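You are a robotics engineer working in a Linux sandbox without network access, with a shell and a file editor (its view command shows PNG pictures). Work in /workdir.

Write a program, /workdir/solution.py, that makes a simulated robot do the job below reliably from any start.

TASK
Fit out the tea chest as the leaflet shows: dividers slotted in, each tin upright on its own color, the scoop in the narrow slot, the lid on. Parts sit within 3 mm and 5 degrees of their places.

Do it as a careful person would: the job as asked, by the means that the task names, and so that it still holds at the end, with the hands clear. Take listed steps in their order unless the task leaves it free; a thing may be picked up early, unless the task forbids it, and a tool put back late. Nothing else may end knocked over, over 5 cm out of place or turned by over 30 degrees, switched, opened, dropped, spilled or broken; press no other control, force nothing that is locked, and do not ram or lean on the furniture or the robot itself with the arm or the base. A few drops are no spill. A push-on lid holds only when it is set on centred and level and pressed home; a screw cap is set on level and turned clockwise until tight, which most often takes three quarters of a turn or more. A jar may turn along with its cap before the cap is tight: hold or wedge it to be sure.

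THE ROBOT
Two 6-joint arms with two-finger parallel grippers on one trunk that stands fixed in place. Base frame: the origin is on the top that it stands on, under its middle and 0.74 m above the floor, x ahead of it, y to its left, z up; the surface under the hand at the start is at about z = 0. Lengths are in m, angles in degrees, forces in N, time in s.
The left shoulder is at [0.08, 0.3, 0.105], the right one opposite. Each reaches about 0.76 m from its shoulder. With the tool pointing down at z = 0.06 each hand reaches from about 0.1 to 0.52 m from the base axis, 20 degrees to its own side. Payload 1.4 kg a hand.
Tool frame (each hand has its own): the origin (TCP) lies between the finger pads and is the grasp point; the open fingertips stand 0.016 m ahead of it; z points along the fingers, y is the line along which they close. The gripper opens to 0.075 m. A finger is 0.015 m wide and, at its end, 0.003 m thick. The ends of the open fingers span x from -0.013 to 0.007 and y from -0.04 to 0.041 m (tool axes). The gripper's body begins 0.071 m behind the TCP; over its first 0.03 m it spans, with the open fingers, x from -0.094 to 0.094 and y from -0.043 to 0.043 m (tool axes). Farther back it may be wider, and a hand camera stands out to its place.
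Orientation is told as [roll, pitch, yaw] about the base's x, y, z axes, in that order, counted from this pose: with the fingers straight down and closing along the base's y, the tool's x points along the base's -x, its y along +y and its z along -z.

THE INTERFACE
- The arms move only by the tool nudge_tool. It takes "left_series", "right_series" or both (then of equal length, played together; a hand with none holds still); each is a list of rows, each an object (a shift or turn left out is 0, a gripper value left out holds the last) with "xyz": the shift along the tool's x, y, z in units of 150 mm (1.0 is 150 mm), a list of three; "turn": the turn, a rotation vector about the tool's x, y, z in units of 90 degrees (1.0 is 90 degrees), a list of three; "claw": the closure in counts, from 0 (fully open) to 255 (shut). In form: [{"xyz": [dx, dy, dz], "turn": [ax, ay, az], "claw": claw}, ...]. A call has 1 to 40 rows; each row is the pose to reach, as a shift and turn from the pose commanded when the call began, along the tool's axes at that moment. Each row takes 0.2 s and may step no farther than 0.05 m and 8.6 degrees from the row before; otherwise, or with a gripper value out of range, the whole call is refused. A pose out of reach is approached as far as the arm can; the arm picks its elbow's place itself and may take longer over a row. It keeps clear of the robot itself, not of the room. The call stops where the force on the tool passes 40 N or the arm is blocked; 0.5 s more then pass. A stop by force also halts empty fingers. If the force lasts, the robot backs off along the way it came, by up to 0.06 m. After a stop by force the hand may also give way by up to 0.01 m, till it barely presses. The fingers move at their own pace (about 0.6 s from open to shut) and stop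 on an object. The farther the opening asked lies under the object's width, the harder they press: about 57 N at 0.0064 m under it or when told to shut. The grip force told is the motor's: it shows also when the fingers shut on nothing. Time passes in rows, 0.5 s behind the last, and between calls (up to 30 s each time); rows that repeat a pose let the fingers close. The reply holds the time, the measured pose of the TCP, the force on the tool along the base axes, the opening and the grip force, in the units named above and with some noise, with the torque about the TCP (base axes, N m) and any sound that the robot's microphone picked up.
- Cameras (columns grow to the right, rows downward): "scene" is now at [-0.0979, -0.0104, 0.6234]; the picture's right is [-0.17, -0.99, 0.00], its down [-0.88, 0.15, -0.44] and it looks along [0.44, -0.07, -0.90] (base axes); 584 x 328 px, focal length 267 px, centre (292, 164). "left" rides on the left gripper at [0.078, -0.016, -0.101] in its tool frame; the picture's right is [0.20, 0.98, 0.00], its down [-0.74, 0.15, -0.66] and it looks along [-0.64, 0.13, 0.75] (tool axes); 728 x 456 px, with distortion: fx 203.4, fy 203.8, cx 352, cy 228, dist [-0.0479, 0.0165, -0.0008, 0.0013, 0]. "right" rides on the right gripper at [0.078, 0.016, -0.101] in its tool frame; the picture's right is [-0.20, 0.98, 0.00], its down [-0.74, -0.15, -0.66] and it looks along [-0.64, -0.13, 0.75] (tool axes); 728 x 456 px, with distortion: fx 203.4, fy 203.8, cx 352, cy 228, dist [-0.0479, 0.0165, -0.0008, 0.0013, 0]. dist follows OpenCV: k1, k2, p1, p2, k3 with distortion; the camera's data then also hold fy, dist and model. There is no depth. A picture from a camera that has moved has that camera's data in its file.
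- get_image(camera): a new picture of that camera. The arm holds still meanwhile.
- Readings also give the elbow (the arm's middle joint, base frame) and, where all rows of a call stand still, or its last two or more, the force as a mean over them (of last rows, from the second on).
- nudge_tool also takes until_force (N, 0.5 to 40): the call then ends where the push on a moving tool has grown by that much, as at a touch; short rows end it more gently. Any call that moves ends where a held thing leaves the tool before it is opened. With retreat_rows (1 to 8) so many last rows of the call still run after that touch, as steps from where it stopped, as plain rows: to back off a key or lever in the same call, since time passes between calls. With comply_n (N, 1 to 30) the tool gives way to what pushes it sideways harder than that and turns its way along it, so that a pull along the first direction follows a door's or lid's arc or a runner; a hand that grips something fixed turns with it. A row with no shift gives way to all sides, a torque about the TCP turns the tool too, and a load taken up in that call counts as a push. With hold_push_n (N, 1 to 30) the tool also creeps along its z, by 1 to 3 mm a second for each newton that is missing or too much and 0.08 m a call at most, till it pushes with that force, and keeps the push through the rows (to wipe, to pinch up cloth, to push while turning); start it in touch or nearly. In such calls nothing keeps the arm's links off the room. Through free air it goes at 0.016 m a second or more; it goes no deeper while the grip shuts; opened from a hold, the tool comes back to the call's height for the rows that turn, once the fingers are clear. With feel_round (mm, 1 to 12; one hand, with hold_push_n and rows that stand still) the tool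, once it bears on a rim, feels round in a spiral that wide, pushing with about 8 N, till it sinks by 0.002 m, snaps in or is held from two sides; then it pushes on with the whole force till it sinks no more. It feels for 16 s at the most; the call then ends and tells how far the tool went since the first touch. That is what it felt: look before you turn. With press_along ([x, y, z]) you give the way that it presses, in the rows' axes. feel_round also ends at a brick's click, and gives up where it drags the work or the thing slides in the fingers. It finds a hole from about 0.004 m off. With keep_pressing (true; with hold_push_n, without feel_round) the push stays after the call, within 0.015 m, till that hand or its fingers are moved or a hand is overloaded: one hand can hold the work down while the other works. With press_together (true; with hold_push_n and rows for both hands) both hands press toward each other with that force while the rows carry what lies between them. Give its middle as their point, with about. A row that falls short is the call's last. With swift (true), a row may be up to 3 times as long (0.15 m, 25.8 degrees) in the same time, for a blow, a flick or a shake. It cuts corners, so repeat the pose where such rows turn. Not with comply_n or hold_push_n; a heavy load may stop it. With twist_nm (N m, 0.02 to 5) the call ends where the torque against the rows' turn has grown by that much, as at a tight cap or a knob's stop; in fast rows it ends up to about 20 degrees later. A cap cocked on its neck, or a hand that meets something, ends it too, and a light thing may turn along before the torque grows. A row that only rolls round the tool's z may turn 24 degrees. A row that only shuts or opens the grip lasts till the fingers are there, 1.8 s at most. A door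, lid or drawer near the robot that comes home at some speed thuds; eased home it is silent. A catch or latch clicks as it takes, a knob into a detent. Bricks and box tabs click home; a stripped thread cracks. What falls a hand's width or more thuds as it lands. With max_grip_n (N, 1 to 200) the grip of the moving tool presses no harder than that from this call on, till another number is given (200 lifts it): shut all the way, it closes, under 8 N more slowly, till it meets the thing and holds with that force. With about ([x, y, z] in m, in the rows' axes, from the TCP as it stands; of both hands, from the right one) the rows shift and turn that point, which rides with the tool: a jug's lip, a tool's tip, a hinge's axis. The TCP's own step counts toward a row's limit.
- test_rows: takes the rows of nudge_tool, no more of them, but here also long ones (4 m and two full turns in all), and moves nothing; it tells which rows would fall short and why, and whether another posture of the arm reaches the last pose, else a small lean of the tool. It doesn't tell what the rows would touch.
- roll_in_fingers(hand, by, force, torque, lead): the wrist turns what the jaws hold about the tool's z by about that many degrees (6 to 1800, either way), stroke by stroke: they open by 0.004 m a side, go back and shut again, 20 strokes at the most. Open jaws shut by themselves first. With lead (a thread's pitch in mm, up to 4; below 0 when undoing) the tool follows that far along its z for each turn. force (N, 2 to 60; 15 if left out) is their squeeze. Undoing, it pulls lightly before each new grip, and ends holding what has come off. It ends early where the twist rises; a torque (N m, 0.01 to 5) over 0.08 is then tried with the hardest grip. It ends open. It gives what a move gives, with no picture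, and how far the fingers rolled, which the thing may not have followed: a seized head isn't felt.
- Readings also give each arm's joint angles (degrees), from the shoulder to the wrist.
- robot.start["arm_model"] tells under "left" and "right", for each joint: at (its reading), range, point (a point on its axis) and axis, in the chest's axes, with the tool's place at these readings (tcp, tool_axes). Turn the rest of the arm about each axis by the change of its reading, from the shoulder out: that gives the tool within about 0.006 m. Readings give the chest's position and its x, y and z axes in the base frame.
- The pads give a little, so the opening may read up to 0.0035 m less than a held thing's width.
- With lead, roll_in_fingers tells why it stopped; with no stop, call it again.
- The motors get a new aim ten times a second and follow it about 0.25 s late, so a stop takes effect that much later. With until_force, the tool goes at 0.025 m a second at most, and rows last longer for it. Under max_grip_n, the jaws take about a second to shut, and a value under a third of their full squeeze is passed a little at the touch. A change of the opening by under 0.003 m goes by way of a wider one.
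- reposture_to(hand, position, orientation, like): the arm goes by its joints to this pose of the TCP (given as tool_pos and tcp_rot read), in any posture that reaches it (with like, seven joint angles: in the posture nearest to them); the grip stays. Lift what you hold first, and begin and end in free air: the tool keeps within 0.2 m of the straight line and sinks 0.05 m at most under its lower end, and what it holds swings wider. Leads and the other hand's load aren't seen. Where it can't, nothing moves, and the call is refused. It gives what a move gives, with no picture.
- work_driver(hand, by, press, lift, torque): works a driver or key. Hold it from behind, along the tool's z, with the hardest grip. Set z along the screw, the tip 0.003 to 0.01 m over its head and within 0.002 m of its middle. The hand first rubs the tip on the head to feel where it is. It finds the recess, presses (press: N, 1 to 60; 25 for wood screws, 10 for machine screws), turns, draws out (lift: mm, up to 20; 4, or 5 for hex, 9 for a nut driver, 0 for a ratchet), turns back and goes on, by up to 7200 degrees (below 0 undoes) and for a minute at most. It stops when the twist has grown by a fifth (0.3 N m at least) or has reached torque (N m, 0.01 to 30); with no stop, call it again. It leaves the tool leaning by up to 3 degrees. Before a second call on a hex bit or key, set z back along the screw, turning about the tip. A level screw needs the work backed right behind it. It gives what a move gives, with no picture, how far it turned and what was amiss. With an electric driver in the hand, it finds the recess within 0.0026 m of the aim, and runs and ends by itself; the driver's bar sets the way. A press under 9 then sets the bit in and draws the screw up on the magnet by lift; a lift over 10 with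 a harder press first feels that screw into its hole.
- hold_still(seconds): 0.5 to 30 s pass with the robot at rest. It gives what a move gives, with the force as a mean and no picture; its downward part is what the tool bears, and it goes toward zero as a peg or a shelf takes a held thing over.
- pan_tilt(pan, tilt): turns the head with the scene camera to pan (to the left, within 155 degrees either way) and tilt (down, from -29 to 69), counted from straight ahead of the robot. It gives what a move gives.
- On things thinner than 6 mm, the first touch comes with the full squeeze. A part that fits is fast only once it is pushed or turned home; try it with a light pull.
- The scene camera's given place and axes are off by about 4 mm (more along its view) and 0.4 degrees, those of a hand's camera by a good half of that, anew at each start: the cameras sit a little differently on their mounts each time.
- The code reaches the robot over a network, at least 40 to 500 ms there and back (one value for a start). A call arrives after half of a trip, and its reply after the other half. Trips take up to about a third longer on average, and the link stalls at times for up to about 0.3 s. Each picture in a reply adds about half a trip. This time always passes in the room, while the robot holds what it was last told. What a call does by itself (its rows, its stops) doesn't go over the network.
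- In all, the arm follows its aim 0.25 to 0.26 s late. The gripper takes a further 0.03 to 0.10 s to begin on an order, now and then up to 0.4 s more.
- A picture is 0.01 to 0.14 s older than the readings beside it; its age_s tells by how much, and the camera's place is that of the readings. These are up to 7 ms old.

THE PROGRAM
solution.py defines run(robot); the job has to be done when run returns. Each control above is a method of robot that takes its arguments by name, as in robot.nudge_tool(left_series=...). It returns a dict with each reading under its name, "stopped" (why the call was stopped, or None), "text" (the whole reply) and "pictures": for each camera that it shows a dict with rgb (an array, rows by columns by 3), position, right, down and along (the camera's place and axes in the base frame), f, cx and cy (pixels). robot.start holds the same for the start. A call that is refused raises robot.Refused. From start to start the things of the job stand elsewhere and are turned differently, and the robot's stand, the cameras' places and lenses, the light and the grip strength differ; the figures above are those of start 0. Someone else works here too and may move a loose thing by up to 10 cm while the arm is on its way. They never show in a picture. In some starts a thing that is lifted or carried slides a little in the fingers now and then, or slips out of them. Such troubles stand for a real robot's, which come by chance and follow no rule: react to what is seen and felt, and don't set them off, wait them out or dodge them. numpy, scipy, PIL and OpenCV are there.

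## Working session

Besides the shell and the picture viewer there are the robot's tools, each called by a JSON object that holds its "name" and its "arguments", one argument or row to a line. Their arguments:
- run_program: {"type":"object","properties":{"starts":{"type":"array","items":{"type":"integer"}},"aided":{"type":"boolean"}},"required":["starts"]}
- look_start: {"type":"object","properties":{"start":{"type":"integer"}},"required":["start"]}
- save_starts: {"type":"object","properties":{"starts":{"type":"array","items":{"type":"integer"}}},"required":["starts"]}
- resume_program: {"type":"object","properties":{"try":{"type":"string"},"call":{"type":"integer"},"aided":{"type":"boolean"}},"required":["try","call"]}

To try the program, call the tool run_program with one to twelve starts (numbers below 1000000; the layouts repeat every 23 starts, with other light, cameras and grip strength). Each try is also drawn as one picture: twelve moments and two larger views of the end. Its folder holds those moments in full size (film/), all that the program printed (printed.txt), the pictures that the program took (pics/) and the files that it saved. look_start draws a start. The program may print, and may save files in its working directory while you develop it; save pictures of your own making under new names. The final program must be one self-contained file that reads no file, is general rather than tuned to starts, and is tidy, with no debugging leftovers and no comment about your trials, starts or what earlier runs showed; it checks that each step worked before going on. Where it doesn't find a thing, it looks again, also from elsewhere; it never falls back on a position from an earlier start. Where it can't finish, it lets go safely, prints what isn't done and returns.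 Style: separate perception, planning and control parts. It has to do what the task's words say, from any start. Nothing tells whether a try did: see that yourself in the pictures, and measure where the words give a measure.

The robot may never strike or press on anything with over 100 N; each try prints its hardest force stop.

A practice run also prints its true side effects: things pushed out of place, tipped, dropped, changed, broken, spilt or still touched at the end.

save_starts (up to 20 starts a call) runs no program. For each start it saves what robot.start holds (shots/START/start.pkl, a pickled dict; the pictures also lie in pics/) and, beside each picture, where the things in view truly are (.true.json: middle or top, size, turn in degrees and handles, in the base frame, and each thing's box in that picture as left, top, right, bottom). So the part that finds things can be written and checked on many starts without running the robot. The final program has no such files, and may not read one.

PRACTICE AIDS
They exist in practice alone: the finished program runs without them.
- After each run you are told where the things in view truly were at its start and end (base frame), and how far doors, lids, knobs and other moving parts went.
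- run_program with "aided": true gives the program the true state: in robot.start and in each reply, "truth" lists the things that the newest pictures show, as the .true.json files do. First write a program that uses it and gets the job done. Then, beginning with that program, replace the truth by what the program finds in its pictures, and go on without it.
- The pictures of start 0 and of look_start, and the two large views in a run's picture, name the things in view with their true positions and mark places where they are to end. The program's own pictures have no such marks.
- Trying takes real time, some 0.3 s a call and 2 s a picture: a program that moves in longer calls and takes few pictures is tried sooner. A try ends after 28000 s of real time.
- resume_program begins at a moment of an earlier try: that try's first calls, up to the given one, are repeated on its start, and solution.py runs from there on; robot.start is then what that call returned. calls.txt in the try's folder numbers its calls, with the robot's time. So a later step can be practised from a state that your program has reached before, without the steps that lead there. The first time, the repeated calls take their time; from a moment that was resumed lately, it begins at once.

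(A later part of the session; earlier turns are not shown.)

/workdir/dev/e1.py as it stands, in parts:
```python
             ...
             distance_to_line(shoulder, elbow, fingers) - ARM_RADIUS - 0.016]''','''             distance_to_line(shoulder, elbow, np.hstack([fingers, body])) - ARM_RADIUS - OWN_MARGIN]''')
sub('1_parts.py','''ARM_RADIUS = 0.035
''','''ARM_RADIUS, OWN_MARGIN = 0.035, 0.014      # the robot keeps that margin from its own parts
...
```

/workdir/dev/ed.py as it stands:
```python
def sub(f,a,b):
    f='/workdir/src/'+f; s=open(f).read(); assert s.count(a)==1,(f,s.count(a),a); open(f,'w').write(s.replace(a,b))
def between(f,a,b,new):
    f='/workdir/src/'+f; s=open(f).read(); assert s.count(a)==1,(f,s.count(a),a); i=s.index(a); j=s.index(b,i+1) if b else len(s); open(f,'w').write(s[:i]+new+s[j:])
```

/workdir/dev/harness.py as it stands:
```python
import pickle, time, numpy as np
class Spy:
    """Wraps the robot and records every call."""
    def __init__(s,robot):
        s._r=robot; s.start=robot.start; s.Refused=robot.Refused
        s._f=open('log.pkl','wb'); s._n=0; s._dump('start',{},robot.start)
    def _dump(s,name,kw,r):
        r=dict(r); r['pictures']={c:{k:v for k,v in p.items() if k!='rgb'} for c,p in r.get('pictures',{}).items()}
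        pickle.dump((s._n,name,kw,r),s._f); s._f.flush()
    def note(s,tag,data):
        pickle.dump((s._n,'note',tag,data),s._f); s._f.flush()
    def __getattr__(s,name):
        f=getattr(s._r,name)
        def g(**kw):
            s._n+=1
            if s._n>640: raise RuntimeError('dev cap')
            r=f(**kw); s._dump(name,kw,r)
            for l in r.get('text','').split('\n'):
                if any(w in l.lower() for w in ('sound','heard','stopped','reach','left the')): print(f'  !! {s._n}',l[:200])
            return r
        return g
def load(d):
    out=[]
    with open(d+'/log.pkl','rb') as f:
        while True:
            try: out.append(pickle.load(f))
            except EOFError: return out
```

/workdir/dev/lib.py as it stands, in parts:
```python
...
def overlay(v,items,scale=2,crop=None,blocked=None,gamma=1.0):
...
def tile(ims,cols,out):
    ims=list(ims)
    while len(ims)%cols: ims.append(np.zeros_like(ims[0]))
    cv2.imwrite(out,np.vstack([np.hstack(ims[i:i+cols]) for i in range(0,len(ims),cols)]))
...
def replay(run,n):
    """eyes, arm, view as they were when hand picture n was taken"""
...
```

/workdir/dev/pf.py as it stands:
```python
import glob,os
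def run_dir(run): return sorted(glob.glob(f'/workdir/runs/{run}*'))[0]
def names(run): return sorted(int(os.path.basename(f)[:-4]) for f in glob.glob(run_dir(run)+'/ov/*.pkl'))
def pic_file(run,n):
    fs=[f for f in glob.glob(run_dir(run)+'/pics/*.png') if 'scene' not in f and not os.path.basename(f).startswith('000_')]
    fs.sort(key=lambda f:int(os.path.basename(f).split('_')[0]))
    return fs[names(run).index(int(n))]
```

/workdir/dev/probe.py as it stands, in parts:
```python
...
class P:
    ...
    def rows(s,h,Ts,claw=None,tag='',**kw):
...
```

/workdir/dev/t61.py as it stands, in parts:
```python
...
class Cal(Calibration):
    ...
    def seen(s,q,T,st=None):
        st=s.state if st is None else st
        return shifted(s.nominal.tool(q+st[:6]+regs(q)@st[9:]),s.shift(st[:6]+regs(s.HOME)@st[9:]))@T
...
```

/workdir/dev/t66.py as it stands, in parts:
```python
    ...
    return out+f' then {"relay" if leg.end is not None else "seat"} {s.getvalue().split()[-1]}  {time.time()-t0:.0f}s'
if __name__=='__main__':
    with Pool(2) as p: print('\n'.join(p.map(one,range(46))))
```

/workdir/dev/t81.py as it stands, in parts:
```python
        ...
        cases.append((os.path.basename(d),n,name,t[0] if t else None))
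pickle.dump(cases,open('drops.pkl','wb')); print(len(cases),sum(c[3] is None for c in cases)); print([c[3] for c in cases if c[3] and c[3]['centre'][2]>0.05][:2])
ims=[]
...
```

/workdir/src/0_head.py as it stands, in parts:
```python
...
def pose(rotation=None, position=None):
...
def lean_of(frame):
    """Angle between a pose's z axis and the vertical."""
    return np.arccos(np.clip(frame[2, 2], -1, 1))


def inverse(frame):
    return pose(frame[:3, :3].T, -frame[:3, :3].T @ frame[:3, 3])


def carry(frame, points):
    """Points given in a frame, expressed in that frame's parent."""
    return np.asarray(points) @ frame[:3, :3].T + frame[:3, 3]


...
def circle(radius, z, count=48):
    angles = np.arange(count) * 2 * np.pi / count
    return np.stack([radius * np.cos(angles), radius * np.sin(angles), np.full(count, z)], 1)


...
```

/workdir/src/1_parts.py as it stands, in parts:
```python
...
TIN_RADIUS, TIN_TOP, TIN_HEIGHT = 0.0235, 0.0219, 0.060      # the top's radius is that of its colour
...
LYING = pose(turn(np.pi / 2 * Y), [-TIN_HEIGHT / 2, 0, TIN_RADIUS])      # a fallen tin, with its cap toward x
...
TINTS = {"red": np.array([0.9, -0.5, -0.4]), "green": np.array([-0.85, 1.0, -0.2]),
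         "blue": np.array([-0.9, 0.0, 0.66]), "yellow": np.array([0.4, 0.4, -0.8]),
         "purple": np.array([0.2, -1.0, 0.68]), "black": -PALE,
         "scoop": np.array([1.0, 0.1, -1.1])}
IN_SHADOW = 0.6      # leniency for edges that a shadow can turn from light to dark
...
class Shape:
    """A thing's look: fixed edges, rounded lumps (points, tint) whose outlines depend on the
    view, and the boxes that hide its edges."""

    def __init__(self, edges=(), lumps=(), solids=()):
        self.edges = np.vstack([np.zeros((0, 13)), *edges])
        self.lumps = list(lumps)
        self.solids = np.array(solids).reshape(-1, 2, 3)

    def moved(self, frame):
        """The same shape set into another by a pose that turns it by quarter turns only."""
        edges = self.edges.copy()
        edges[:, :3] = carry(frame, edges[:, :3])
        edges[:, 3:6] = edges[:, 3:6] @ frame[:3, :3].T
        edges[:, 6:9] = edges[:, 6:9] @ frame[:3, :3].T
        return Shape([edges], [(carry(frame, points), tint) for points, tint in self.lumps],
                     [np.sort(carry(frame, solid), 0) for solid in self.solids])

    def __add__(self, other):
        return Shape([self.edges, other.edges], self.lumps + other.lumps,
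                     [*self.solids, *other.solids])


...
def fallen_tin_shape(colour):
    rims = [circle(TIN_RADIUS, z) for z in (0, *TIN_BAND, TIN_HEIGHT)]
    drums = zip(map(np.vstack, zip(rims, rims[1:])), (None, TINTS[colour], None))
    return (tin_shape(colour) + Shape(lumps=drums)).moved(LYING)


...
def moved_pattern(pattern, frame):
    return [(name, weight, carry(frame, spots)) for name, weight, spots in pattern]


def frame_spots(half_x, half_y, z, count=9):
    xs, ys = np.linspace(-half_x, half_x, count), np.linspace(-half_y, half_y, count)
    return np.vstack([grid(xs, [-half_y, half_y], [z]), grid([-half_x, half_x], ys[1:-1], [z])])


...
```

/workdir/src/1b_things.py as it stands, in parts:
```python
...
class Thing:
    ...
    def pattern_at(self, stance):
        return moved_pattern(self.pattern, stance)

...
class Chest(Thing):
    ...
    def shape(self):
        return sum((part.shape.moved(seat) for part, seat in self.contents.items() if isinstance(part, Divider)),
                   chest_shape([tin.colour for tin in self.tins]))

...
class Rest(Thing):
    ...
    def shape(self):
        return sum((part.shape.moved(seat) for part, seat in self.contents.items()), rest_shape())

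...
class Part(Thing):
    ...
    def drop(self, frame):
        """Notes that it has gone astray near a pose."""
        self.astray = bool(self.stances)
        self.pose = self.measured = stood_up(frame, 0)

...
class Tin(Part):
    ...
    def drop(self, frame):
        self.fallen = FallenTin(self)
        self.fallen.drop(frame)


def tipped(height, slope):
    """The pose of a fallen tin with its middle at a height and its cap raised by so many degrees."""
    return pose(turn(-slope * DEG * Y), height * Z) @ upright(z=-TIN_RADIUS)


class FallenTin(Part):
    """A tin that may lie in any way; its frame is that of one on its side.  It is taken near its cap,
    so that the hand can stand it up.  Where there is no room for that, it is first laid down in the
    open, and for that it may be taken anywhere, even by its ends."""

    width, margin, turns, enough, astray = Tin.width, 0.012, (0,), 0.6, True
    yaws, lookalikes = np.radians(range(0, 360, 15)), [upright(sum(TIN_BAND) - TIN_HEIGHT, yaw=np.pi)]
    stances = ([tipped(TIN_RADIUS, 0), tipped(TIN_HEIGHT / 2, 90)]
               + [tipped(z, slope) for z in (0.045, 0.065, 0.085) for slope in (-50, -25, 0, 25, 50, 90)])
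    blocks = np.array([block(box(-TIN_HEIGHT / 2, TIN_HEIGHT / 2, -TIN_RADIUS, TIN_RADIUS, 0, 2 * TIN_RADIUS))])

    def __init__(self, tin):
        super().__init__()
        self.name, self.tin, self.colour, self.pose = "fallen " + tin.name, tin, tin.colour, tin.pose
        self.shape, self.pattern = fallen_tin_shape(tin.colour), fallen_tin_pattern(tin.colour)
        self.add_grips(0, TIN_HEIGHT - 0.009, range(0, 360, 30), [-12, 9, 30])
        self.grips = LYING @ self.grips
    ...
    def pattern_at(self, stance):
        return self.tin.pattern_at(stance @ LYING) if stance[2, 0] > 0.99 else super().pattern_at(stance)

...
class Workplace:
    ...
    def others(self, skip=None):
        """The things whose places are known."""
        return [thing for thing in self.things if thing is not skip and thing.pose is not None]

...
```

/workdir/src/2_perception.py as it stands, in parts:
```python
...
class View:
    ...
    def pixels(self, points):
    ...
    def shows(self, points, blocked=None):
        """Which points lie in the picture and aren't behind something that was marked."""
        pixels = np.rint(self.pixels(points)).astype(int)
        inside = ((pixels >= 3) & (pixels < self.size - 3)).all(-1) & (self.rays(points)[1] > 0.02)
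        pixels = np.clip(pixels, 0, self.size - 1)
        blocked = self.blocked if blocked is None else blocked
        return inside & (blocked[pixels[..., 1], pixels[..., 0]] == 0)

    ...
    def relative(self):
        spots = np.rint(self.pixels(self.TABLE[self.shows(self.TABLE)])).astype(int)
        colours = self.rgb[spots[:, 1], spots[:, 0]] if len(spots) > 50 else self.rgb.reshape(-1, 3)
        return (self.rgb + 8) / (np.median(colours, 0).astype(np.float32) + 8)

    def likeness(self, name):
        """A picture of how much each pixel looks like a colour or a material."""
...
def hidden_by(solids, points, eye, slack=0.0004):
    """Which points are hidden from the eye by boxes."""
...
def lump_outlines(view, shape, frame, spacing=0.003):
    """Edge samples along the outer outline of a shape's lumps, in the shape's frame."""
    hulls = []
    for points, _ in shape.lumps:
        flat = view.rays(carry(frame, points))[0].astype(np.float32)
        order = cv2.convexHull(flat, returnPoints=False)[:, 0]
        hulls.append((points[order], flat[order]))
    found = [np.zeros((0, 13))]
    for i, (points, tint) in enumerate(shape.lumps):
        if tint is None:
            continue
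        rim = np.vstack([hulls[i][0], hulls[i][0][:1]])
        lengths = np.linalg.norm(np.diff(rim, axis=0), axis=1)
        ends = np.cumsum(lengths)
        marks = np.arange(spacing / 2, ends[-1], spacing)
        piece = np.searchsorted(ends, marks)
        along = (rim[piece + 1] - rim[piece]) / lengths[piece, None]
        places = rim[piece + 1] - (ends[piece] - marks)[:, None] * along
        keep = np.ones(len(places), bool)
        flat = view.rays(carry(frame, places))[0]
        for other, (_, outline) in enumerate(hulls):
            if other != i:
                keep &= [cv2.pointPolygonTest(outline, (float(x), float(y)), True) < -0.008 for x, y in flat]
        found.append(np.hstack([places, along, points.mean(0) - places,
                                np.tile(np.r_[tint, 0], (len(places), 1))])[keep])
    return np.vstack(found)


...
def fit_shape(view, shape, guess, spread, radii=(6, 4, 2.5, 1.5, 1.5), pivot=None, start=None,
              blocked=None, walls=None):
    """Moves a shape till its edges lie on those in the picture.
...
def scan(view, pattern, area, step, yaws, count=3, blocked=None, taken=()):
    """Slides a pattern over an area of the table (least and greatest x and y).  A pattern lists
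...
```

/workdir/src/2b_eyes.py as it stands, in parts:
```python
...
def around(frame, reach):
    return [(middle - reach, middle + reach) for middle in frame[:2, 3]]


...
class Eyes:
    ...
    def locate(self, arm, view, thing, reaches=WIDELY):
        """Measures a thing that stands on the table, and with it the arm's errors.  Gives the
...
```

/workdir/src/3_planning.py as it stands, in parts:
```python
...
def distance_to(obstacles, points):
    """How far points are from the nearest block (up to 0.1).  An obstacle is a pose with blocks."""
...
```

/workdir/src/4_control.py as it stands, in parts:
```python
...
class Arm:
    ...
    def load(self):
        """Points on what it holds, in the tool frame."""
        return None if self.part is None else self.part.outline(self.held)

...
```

View /workdir/view/a.png

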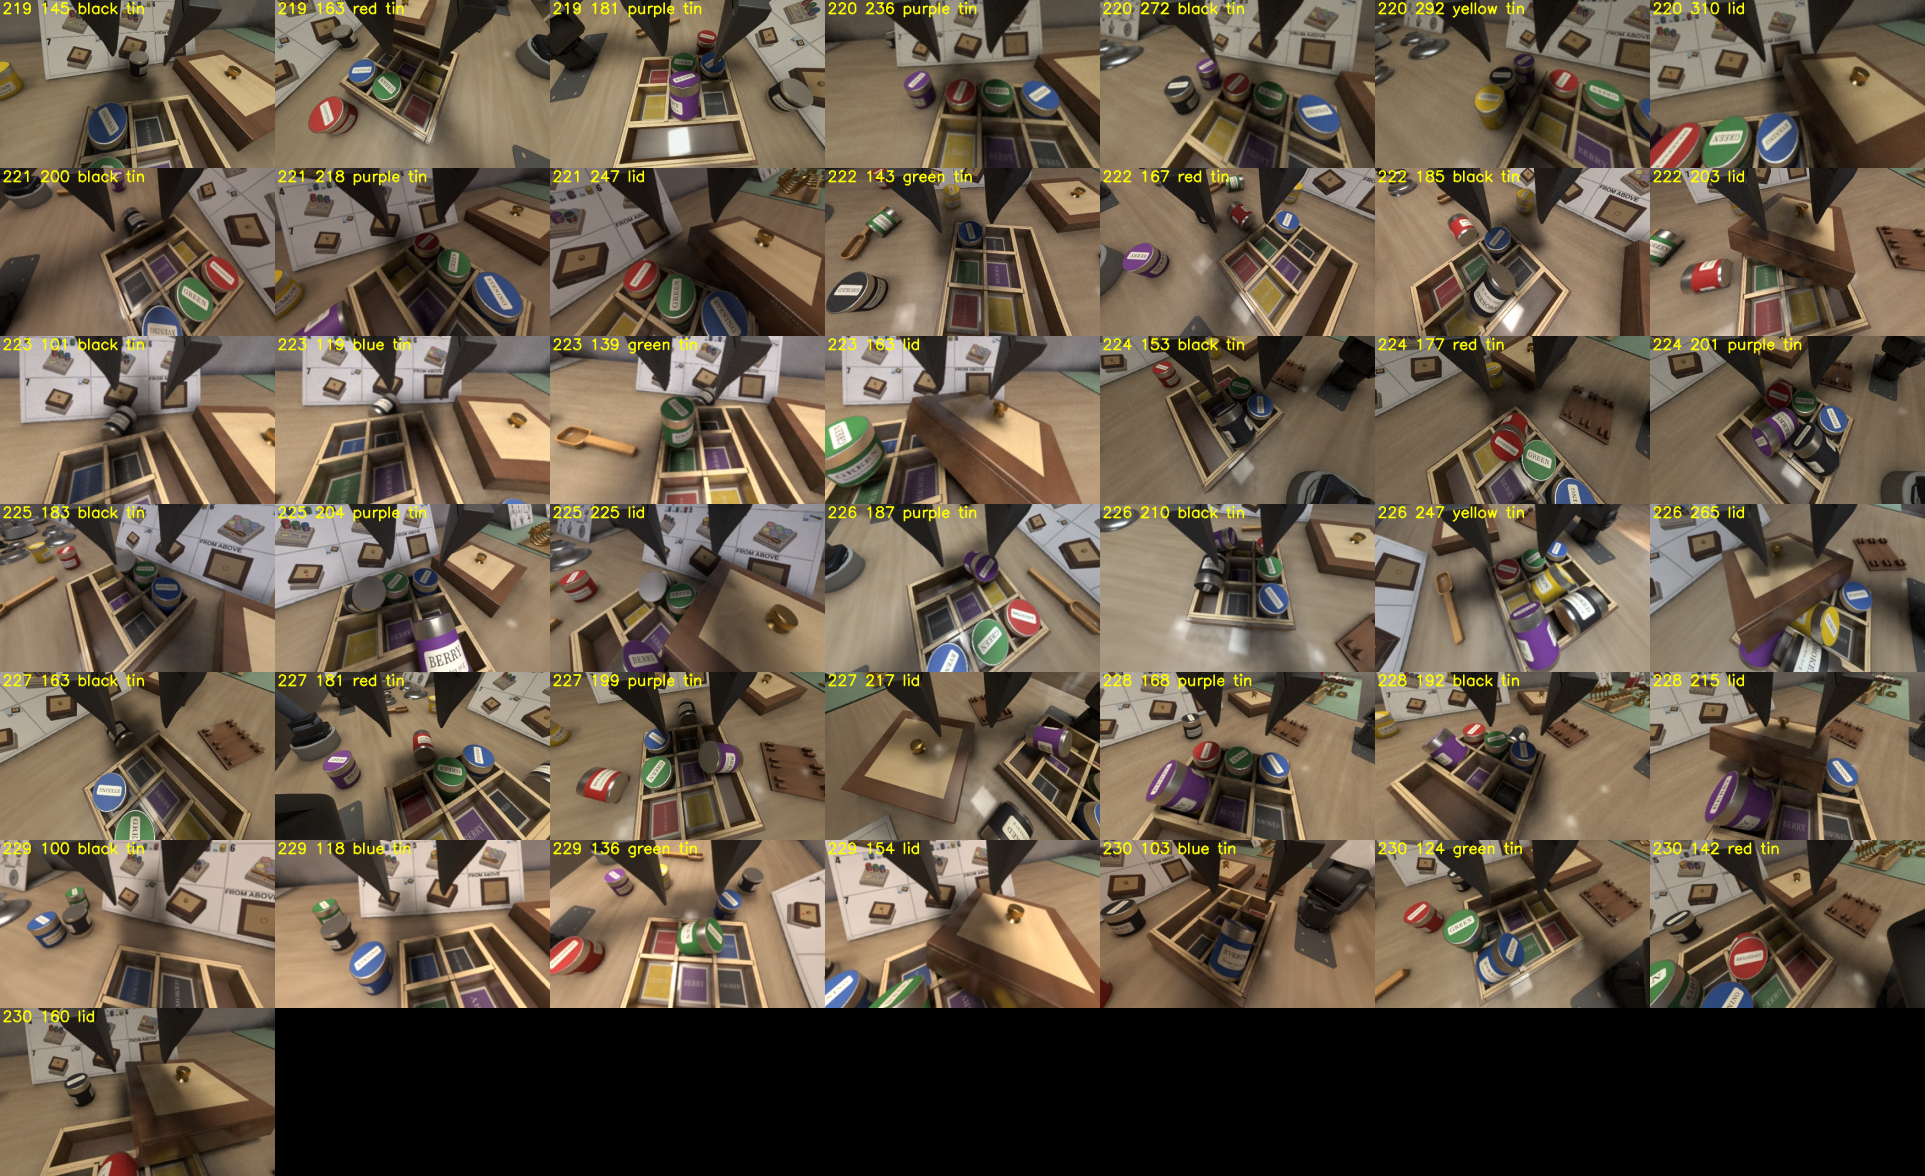

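```bash
cd /workdir/dev; cat > t82.py <<'E'
from lib import *
import time,sys
from multiprocessing import Pool
cases=pickle.load(open('drops.pkl','rb'))
def setup(c):
    run,n,name,t=c; eyes,arm,v=replay(run,n); w=eyes.workplace
    p=[p for p in w.parts if p.name==name][0]
    if p.fallen: at=p.fallen.pose; p.drop(at); p=p.fallen
    return eyes,arm,v,p
def judge(c,p,T):
    t=c[3]
    if isinstance(p,Lid): return carry(T,0.032*Z)-t['centre'],lean_of(T)/DEG-t.get('tilt',0)
    T=T@LYING; return carry(T,0.03*Z)-t['centre'],lean_of(T)/DEG-t.get('tilt',0)
def one(i):
    c=cases[i]; eyes,arm,v,p=setup(c); t0=time.time(); fits=[]; m0=eyes.measure
    def m(*a): fits.append(m0(*a)); return fits[-1]
    eyes.measure=m
    d0=np.linalg.norm(p.pose[:2,3]-c[3]['centre'][:2])
    try: T=eyes.locate(arm,v,p); ok=True
    except Lost: ok=False
    f=max(fits,key=merit); d,a=judge(c,p,f.pose); good=np.linalg.norm(d)<0.016 and abs(a)<12
    return i,ok,good,f,d,a,d0,time.time()-t0
if __name__=='__main__':
    sel=[i for i,c in enumerate(cases) if (c[2]=='lid')==(sys.argv[1]=='lid')]
    R=Pool(2).map(one,sel); pickle.dump([(r[0],r[1],r[2],tuple(r[3])) for r in R],open('/tmp/R.pkl','wb'))
    last=None; line=''
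    for i,ok,good,f,d,a,d0,dt in R:
        c=cases[i]
        if (c[0],c[2])!=last:
            if line: print(line)
            line=f"{i:3d} {c[0][-3:]} {c[2][:6]:6s} z{c[3]['centre'][2]*1000:3.0f} t{c[3].get('tilt',0):3d} d{d0*1000:3.0f} |"; last=(c[0],c[2])
        line+=f" {('ok ' if good else 'BAD') if ok else ('-- ' if not good else 'low')} {f.support:.2f}/{f.points:3d}"
    print(line); print('ok',sum(r[1] and r[2] for r in R),'BAD',sum(r[1] and not r[2] for r in R),'lost',sum(not r[1] for r in R),'time',np.mean([r[-1] for r in R]).round(1))
E
OMP_NUM_THREADS=1 python3 t82.py tin; OMP_NUM_THREADS=1 python3 t82.py lid
```

```text
  0 219 black  z 30 t180 d130 | --  0.44/ 27 --  0.47/ 17 BAD 0.69/ 53 BAD 0.61/ 51
  4 219 red ti z 30 t  0 d125 | BAD 0.79/ 37 BAD 0.65/ 48 --  0.37/ 25 ok  0.83/ 91
  8 219 purple z 62 t 33 d  2 | ok  0.76/ 89 --  0.43/ 27 ok  0.82/ 95 ok  0.82/ 93
 12 220 purple z 30 t  0 d113 | ok  0.72/ 81 ok  0.87/ 67 --  0.28/ 16 ok  0.74/ 81
 16 220 black  z 30 t  0 d131 | BAD 0.75/ 30 BAD 0.72/ 28 BAD 0.71/ 40 BAD 0.80/ 35
 20 220 yellow z 30 t  0 d 55 | ok  0.84/ 86 ok  0.83/ 87 ok  1.00/ 54 ok  0.81/ 82
 28 221 black  z 23 t 89 d106 | BAD 0.71/ 51 BAD 0.74/ 31 BAD 0.66/ 52 BAD 0.68/ 54
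 32 221 purple z 23 t 89 d133 | ok  0.81/ 22 low 0.54/ 40 BAD 0.62/ 23 ok  0.67/ 36
 40 222 green  z 23 t 89 d238 | BAD 0.71/ 20 --  0.55/ 32 --  0.36/ 20 BAD 0.66/ 23
 44 222 red ti z 23 t 89 d130 | ok  0.67/ 48 ok  0.70/ 48 ok  0.65/ 51 ok  0.62/ 48
 48 222 black  z 57 t125 d 55 | BAD 0.63/ 48 BAD 0.69/ 47 BAD 0.60/ 42 --  0.49/ 21
 56 223 black  z 23 t 89 d 64 | --  0.56/ 46 BAD 0.62/ 50 BAD 0.93/ 41 --  0.50/ 41
 60 223 blue t z 30 t  0 d138 | --  0.28/ 15 --  0.21/ 14 ok  0.72/ 51 ok  0.73/ 68
 64 223 green  z 76 t  0 d 25 | ok  0.77/ 80 ok  0.76/ 81 ok  0.96/ 52 ok  0.79/ 81
 72 224 black  z 57 t 53 d  4 | low 0.58/ 68 ok  0.77/ 94 ok  0.75/ 90 ok  0.69/ 83
 76 224 red ti z 60 t 47 d 12 | --  0.40/ 32 ok  0.71/ 90 ok  0.73/ 90 BAD 0.70/ 47
 80 224 purple z 65 t 68 d 17 | ok  0.85/ 98 BAD 0.73/ 58 ok  0.73/ 57 BAD 0.71/ 55
 84 225 black  z 60 t136 d119 | BAD 0.89/ 32 BAD 0.83/ 34 BAD 0.92/ 33 --  0.52/ 41
 88 225 purple z 66 t 64 d 59 | BAD 0.79/ 23 ok  0.79/ 94 BAD 0.85/ 23 ok  0.81/ 97
 96 226 purple z 65 t 49 d 65 | low 0.47/ 46 ok  0.73/ 88 --  0.53/ 46 ok  0.75/ 90
100 226 black  z 61 t 89 d 79 | --  0.53/ 43 BAD 0.89/ 41 BAD 0.66/ 37 BAD 0.79/ 44
104 226 yellow z 57 t 47 d 59 | ok  0.74/ 87 --  0.58/ 18 ok  0.79/ 75 ok  0.82/ 98
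112 227 black  z 23 t 89 d104 | BAD 0.89/ 47 BAD 0.92/ 45 BAD 0.71/ 55 BAD 0.74/ 54
116 227 red ti z 23 t 89 d113 | BAD 0.74/ 32 ok  0.75/ 54 --  0.53/ 42 BAD 0.78/ 42
120 227 purple z 65 t126 d 47 | ok  0.77/ 49 ok  0.76/ 53 ok  0.79/ 57 ok  0.74/ 39
128 228 purple z 60 t 38 d 66 | ok  0.73/ 90 --  0.57/ 43 ok  0.74/ 42 BAD 0.96/ 22
132 228 black  z 23 t 89 d136 | BAD 0.89/ 42 BAD 0.81/ 22 BAD 0.79/ 38 ok  0.68/ 47
140 229 black  z 30 t180 d174 | BAD 0.76/ 29 --  0.59/ 45 BAD 0.62/ 49 BAD 0.76/ 28
144 229 blue t z 30 t  0 d 75 | ok  0.70/ 74 BAD 0.95/ 20 ok  0.71/ 64 ok  0.71/ 72
148 229 green  z 57 t 47 d  7 | ok  0.82/ 93 ok  0.67/ 82 ok  0.73/ 87 ok  0.71/ 86
156 230 blue t z 57 t 45 d  6 | ok  0.73/ 87 ok  0.82/ 93 ok  0.86/ 96 BAD 0.60/ 46
160 230 green  z 76 t  0 d 76 | ok  0.76/ 77 ok  0.74/ 59 ok  0.76/ 80 ok  0.67/ 69
164 230 red ti z 57 t 50 d 73 | BAD 0.81/ 44 ok  0.84/ 76 --  0.44/ 41 ok  0.72/ 80
ok 61 BAD 47 lost 24 time 3.0
 24 220 lid    z 55 t 14 d102 | ok  0.87/291 ok  0.83/170 ok  0.86/291 ok  0.88/292
 36 221 lid    z 54 t 15 d126 | --  0.32/ 73 --  0.30/ 68 --  0.48/145 ok  0.98/149
 52 222 lid    z 65 t 22 d 86 | ok  0.92/266 ok  0.85/276 ok  0.87/262 ok  0.83/205
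 68 223 lid    z 70 t 25 d 68 | ok  0.84/270 ok  0.82/178 ok  0.84/271 ok  0.85/184
 92 225 lid    z 60 t 13 d 91 | ok  0.91/193 ok  0.91/191 ok  0.90/189 ok  0.90/190
108 226 lid    z 77 t 23 d 73 | ok  0.90/280 ok  0.87/299 ok  0.90/269 ok  0.82/173
124 227 lid    z 32 t  0 d102 | ok  0.88/275 ok  0.89/310 ok  0.93/323 ok  0.92/286
136 228 lid    z 68 t 21 d101 | --  0.49/ 95 ok  0.90/242 ok  0.88/171 ok  0.88/189
152 229 lid    z 63 t 15 d 76 | ok  0.83/256 --  0.28/ 56 ok  0.85/145 ok  0.85/265
168 230 lid    z 60 t 13 d 89 | ok  0.76/303 ok  0.71/270 ok  0.79/270 ok  0.85/226
ok 35 BAD 0 lost 5 time 7.2
```

```bash
cd /workdir/dev; cat > /tmp/e.py <<'E'
from ed import *
sub('1_parts.py','''    drums = zip(map(np.vstack, zip(rims, rims[1:])), (None, TINTS[colour], None))''','''    drums = zip(map(np.vstack, zip(rims, rims[1:])), (None, TINTS[colour], None))''')
sub('1_parts.py','''    """A thing's look: fixed edges, rounded lumps (points, tint) whose outlines depend on the
    view, and the boxes that hide its edges."""''','''    """A thing's look: fixed edges, rounded lumps (points, tint) whose outlines depend on the
    view, and the boxes that hide its edges.  Lumps of steel have no tint."""''')
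sub('2_perception.py','''        if tint is None:
            continue
''','')
sub('2_perception.py','''        found.append(np.hstack([places, along, points.mean(0) - places,
                                np.tile(np.r_[tint, 0], (len(places), 1))])[keep])''','''        look = [0, 0, 0, IN_SHADOW] if tint is None else [*tint, 0]
        found.append(np.hstack([places, along, points.mean(0) - places, np.tile(look, (len(places), 1))])[keep])''')
sub('1b_things.py','''    stances = ([tipped(TIN_RADIUS, 0), tipped(TIN_HEIGHT / 2, 90)]
               + [tipped(z, slope) for z in (0.045, 0.065, 0.085) for slope in (-50, -25, 0, 25, 50, 90)])''','''    stances = ([tipped(TIN_RADIUS, 0)] + [tipped(z, slope) for z in (0.03, 0.076) for slope in (-90, 90)]
               + [tipped(0.06, slope) for slope in (-60, -40, -20, 0, 20, 40, 60)] + [tipped(0.085, 0)])''')
E
PYTHONPATH=.:$PYTHONPATH python3 /tmp/e.py
cat > t83.py <<'E'
from t82 import *
SK=np.vstack([circle(TIN_RADIUS,z,24) for z in (0.002,0.015,0.03,0.045,0.058)])
def feats(eyes,v,p,f,seen):
    T=f.pose@LYING; eye=carry(inverse(T),v.pose[:3,3]); ch=eyes.workplace.chest
    def sample(pts,nrm,name):
        vis=((eye-pts)*nrm).sum(1)/np.linalg.norm(eye-pts,axis=1)>0.25
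        W=carry(T,pts[vis]); W=W[v.shows(W)]; b=inverse(seen); W=W[~hidden_by(ch.walls,carry(b,W),carry(b,v.pose[:3,3]))]
        u=np.rint(v.pixels(W)).astype(int); return v.likeness(name)[u[:,1],u[:,0]] if name else v.relative[u[:,1],u[:,0]]
    side=lambda zs:(np.vstack([circle(TIN_RADIUS,z,24) for z in zs]),np.vstack([circle(1,0,24) for z in zs]))
    face=lambda rs,z,s:(np.vstack([circle(r,z,12) for r in rs]),np.tile(s*Z,(12*len(rs),1)))
    col=np.r_[sample(*side([0.008,0.041]),p.colour),sample(*face([0.019],0.06,1),p.colour)]
    st=np.r_[sample(*side([0.049,0.055]),p.colour),sample(*face([0.008,0.017],0,-1),p.colour)]
    lab=sample(*face([0.003],0.06,1),'bright'); mid=np.r_[sample(*side([0.018,0.03]),p.colour)]
    obs=[(seen@inverse(ch.pose)@o.pose if o is ch or o in ch.contents else o.pose,o.blocks) for o in eyes.workplace.others(p) if not o.astray]
    body=np.vstack([circle(r,z,16) for r in (TIN_RADIUS,0.0185,0.0135) for z in np.linspace(TIN_RADIUS-r,TIN_HEIGHT-TIN_RADIUS+r,7)])
    W=carry(T,body); d=np.minimum(distance_to(obs,W),W[:,2]).reshape(3,-1).min(1)
    m=lambda a:a.mean() if len(a) else np.nan
    return [f.support,f.points,m(col),len(col),m(st),len(st),m(lab),m(mid),*d]
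def one(i):
    c=cases[i]; eyes,arm,v,p=setup(c); ch=eyes.workplace.chest
    try: seen=eyes.locate(arm,v,ch); cs=1
    except Lost: seen=ch.pose; cs=0
    t0=time.time(); S=[(s,fr@st) for st in p.stances for s,fr in scan(v,p.pattern_at(st),around(p.pose,0.16),0.003,p.yaws,6,None,[(l.pose,l.blocks) for l in eyes.workplace.leaflets])]
    S.sort(key=lambda s:-s[0]); out=[]
    for k,(s,g) in enumerate(S):
        f=fit_shape(v,p.shape,g,ANYHOW,(10,6,4,2.5,1.5,1.5),walls=(seen,ch.walls))
        d,a=judge(c,p,f.pose); good=np.linalg.norm(d)<0.016 and abs(a)<12
        out.append((good,k,s,*feats(eyes,v,p,f,seen),f.pose))
    u=carry(np.eye(4),np.array([c[3]['centre']])); 
    return i,cs,bool(v.shows(u)[0]),out,time.time()-t0
if __name__=='__main__':
    R=Pool(2).map(one,[i for i,c in enumerate(cases) if c[2]!='lid']); pickle.dump(R,open('/tmp/C.pkl','wb'))
    print('chest',sum(r[1] for r in R),'shown',sum(r[2] for r in R),'recall',sum(any(o[0] for o in r[3]) for r in R),'of',len(R),np.mean([r[4] for r in R]))
    for K in (5,10,20,40): print(K,sum(any(o[0] for o in r[3][:K]) for r in R))
    print([(r[0],int(r[2])) for r in R if not any(o[0] for o in r[3])])
E
OMP_NUM_THREADS=1 python3 t83.py
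```

```text
chest 125 shown 116 recall 96 of 132 4.964267880627603
5 53
10 72
20 82
40 92
[(0, 1), (1, 1), (3, 1), (6, 0), (14, 0), (18, 0), (30, 0), (34, 0), (41, 1), (43, 0), (48, 1), (49, 1), (51, 1), (56, 1), (57, 1), (59, 1), (60, 0), (61, 0), (72, 1), (74, 1), (75, 1), (84, 1), (85, 1), (86, 1), (87, 1), (96, 1), (98, 1), (103, 1), (105, 0), (112, 0), (118, 0), (140, 1), (141, 1), (142, 0), (143, 1), (165, 1)]
```

```bash
cd /workdir/dev; cat > t84.py <<'E'
from t82 import *
R=pickle.load(open('/tmp/C.pkl','rb'))
names='good k s sup n col ncol st nst lab mid d0 d1 d2'.split()
G=[];B=[]
for i,cs,sh,out,_ in R:
    g=[o for o in out if o[0]]; b=[o for o in out if not o[0] and np.linalg.norm(judge(cases[i],None,o[-1])[0])>0.03]
    if g: G.append((i,max(g,key=lambda o:o[4]*o[3]**2)))
    if b: B.append((i,max(b,key=lambda o:o[4]*o[3]**2)))
for nm,A in (('good',G),('bad',B)):
  for blk in (0,1):
    a=np.array([o[1:-1] for i,o in A if (cases[i][2]=='black tin')==blk],float); a[:,-3:]*=1000
    print(nm,'black' if blk else 'colour',len(a))
    for q in (3,10,50,90,97): print('  ',q,' '.join(f'{n}={x:.2f}' for n,x in zip(names[1:],np.nanpercentile(a,q,axis=0))))
E
python3 t84.py 2>&1 | grep -v Warn
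```

```text
good colour 76
   3 k=0.00 s=0.53 sup=0.27 n=35.75 col=0.54 ncol=8.25 st=0.00 nst=0.00 lab=0.12 mid=0.07 d0=-4.17 d1=-1.95 d2=2.19
   10 k=0.50 s=0.65 sup=0.51 n=50.50 col=0.81 ncol=12.00 st=0.00 nst=12.00 lab=0.28 mid=0.13 d0=-3.41 d1=-0.87 d2=4.15
   50 k=8.00 s=0.82 sup=0.68 n=95.00 col=0.99 ncol=21.00 st=0.00 nst=17.00 lab=0.85 mid=0.44 d0=-0.84 d1=3.72 d2=8.51
   90 k=45.00 s=0.96 sup=0.79 n=123.00 col=1.00 ncol=28.00 st=0.00 nst=32.50 lab=1.00 mid=0.66 d0=1.31 d1=5.66 d2=10.60
   97 k=61.00 s=1.00 sup=0.81 n=128.50 col=1.00 ncol=30.00 st=0.24 nst=42.00 lab=1.00 mid=0.80 d0=1.85 d1=6.37 d2=11.47
good black 20
   3 k=0.00 s=0.63 sup=0.19 n=22.85 col=0.30 ncol=12.14 st=0.01 nst=7.56 lab=0.05 mid=0.22 d0=-10.72 d1=-6.38 d2=-3.45
   10 k=0.90 s=0.73 sup=0.22 n=29.50 col=0.36 ncol=13.90 st=0.02 nst=14.60 lab=0.15 mid=0.31 d0=-6.61 d1=-3.38 d2=-2.40
   50 k=10.00 s=0.81 sup=0.69 n=63.50 col=0.80 ncol=18.00 st=0.15 nst=18.00 lab=1.00 mid=0.46 d0=-2.98 d1=1.74 d2=6.83
   90 k=38.00 s=0.93 sup=0.78 n=105.00 col=0.96 ncol=26.20 st=0.37 nst=42.00 lab=1.00 mid=0.61 d0=-1.14 d1=3.69 d2=8.89
   97 k=43.16 s=1.00 sup=0.82 n=106.72 col=0.98 ncol=28.43 st=0.48 nst=42.86 lab=1.00 mid=0.93 d0=0.10 d1=4.17 d2=9.15
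bad colour 88
   3 k=1.61 s=0.38 sup=0.25 n=16.61 col=0.17 ncol=0.00 st=0.00 nst=6.00 lab=0.00 mid=0.00 d0=-25.97 d1=-19.92 d2=-13.81
   10 k=5.70 s=0.47 sup=0.27 n=24.40 col=0.32 ncol=2.00 st=0.00 nst=8.00 lab=0.00 mid=0.09 d0=-14.46 d1=-8.62 d2=-3.98
   50 k=27.00 s=0.68 sup=0.38 n=35.00 col=0.69 ncol=16.00 st=0.00 nst=18.50 lab=0.15 mid=0.53 d0=-3.77 d1=-3.40 d2=-2.24
   90 k=62.30 s=0.87 sup=0.48 n=50.00 col=1.00 ncol=18.30 st=0.51 nst=40.00 lab=0.45 mid=0.80 d0=12.62 d1=19.03 d2=25.11
   97 k=73.17 s=0.93 sup=0.61 n=51.39 col=1.00 ncol=24.39 st=0.66 nst=42.00 lab=0.60 mid=1.00 d0=21.65 d1=28.49 d2=35.25
bad black 44
   3 k=0.00 s=0.50 sup=0.33 n=27.03 col=0.18 ncol=6.29 st=0.00 nst=3.29 lab=0.94 mid=0.05 d0=-25.24 d1=-21.58 d2=-16.56
   10 k=4.00 s=0.54 sup=0.35 n=33.00 col=0.36 ncol=10.60 st=0.00 nst=5.30 lab=0.94 mid=0.23 d0=-22.43 d1=-18.42 d2=-13.16
   50 k=34.50 s=0.74 sup=0.52 n=49.00 col=0.63 ncol=16.00 st=0.10 nst=18.00 lab=0.94 mid=0.68 d0=-3.78 d1=-2.94 d2=-1.62
   90 k=63.70 s=0.91 sup=0.64 n=74.40 col=0.80 ncol=20.00 st=0.54 nst=31.00 lab=0.94 mid=0.86 d0=14.34 d1=20.84 d2=27.63
   97 k=71.00 s=0.95 sup=0.86 n=78.13 col=0.92 ncol=20.71 st=0.81 nst=40.00 lab=0.94 mid=1.00 d0=37.27 d1=43.10 d2=48.92
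```

```bash
cd /workdir/dev; cat > t85.py <<'E'
from t82 import *
R=pickle.load(open('/tmp/C.pkl','rb')); ims=[]; rows=[]
for i,cs,sh,out,_ in R:
    ok=[o for o in out if o[-2]>0.0 and o[-4]<0.008 and np.nan_to_num(o[5])>0.45 and np.nan_to_num(o[7])<0.6]
    b=max(ok,key=lambda o:o[4]*o[3]**2,default=None); g=max([o for o in out if o[0]],key=lambda o:o[4]*o[3]**2,default=None)
    rows.append((i,sh,b,g))
for th in (15,20,25,30,35):
    acc=[r for r in rows if r[2] and r[2][4]*r[2][3]**2>th]; print(th,'ok',sum(r[2][0] for r in acc),'bad',[(r[0]) for r in acc if not r[2][0]])
for i,sh,b,g in rows:
    if sh and not (b and b[0] and b[4]*b[3]**2>20):
        eyes,arm,v,p=setup(cases[i]); v.name=f'{i} '+(f'{b[3]:.2f}/{b[4]}' if b else '-')+(f' g {g[3]:.2f}/{g[4]} c{g[5]:.1f} d{g[-2]*1000:.0f}' if g else '')
        c=v.pixels(np.array([cases[i][3]['centre']]))[0]; im=overlay(v,[(p.shape,b[-1])] if b else [],1)
        x,y=(v.size-c).astype(int); x=np.clip(x-110,0,728-220); y=np.clip(y-85,0,456-170); im=im[y:y+170,x:x+220].copy(); cv2.putText(im,v.name,(2,12),0,.4,(0,255,255)); ims.append(im)
tile(ims,8,'/workdir/view/a.png')
E
python3 t85.py 2>&1 | grep -v Warn
```

```text
15 ok 75 bad [29, 31, 100, 112, 115, 164]
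20 ok 72 bad [31, 112, 164]
25 ok 69 bad [31, 164]
30 ok 63 bad [164]
35 ok 58 bad [164]
```

View /workdir/view/a.png

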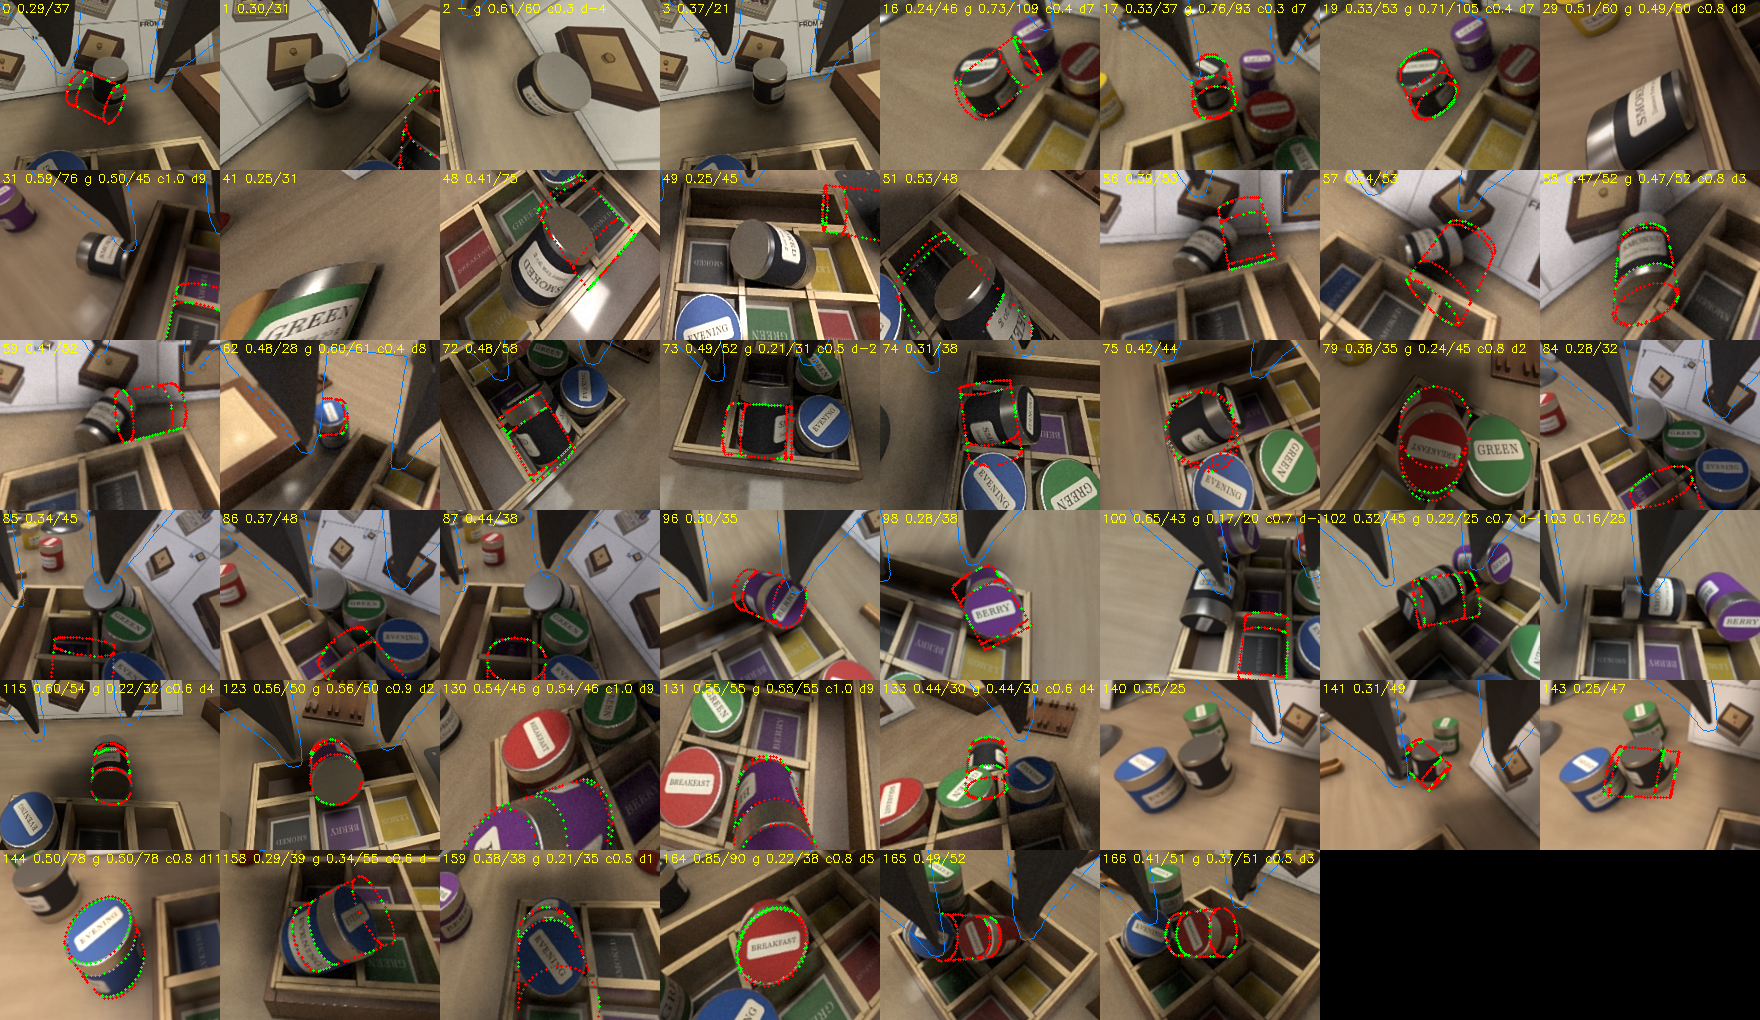

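```bash
cd /workdir/dev; cat > t86.py <<'E'
from t83 import *
def pat(colour,stance):
    """spots in the tin's frame"""
    T=stance@LYING; up=T[2,:3]; rise=up[2]; side=np.sqrt(max(0,1-rise**2))
    def band(zs):
        p=np.vstack([circle(TIN_RADIUS,z,16) for z in zs]); return p[p[:,:2]@up[:2]>=TIN_RADIUS*side*0.5-1e-9]
    ws=(side+0.25)/(side+0.25+0.8*max(rise,0)); wt=1-ws
    P=[(colour,0.9*ws,band([0.008,0.041])),(colour,0.2*ws,band([0.018,0.03])),(colour,-0.3,band([0.053]))]
    if rise>0.1: P+=[(colour,1.1*wt,circle(0.018,TIN_HEIGHT,12)),(colour,-0.3*wt,circle(0.002,TIN_HEIGHT,3)),('bright',0.2*wt,circle(0.002,TIN_HEIGHT,3))]
    if rise<-0.1: P+=[(colour,0.4*rise,circle(0.014,0,8))]
    P=moved_pattern(P,T); c=carry(T,0.03*Z)
    return P+[(colour,-0.6,c+frame_spots(0.03*side+0.0235*abs(rise)+0.012,0.036,0,5))]
def one(i):
    c=cases[i]; eyes,arm,v,p=setup(c); ch=eyes.workplace.chest
    try: seen=eyes.locate(arm,v,ch); cs=1
    except Lost: seen=ch.pose; cs=0
    lm=Shape([p.shape.edges],p.shape.lumps[1:2],p.shape.solids)
    t0=time.time(); S=[(s,fr@st) for st in p.stances for s,fr in scan(v,pat(p.colour,st),around(p.pose,0.16),0.003,p.yaws if abs(st[2,0])<0.99 else [0],6,None,[(l.pose,l.blocks) for l in eyes.workplace.leaflets])]
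    S.sort(key=lambda s:-s[0]); out=[]
    for k,(s,g) in enumerate(S):
        f=fit_shape(v,lm,g,ANYHOW,(10,6,4,2.5),walls=(seen,ch.walls))
        f=fit_shape(v,p.shape,f.pose,ANYHOW,(4,2.5,1.5,1.5),walls=(seen,ch.walls))
        d,a=judge(c,p,f.pose); good=np.linalg.norm(d)<0.016 and abs(a)<12 and f.support>0.45
        out.append((good,k,s,*feats(eyes,v,p,f,seen),f.pose))
    return i,cs,bool(v.shows(np.array([c[3]['centre']]))[0]),out,time.time()-t0
if __name__=='__main__':
    R=Pool(2).map(one,[i for i,c in enumerate(cases) if c[2]!='lid']); pickle.dump(R,open('/tmp/C.pkl','wb'))
    print('chest',sum(r[1] for r in R),'shown',sum(r[2] for r in R),'recall',sum(any(o[0] for o in r[3]) for r in R),'of',len(R),np.mean([r[4] for r in R]))
    for K in (5,10,20,40): print(K,sum(any(o[0] for o in r[3][:K]) for r in R))
    print([(r[0],cases[r[0]][2][:3]) for r in R if r[2] and not any(o[0] for o in r[3])])
E
OMP_NUM_THREADS=1 python3 t86.py;  python3 t85.py 2>&1 | grep -v Warn
```

```text
chest 125 shown 116 recall 101 of 132 4.851437198393272
5 51
10 70
20 76
40 92
[(31, 'bla'), (41, 'gre'), (48, 'bla'), (49, 'bla'), (51, 'bla'), (56, 'bla'), (57, 'bla'), (59, 'bla'), (73, 'bla'), (84, 'bla'), (85, 'bla'), (86, 'bla'), (87, 'bla'), (100, 'bla'), (103, 'bla'), (133, 'bla'), (143, 'bla'), (161, 'gre')]
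15 ok 86 bad [17, 31, 48, 50, 73, 161, 164]
20 ok 83 bad [31, 48, 161, 164]
25 ok 77 bad [164]
30 ok 73 bad [164]
35 ok 65 bad [164]
```

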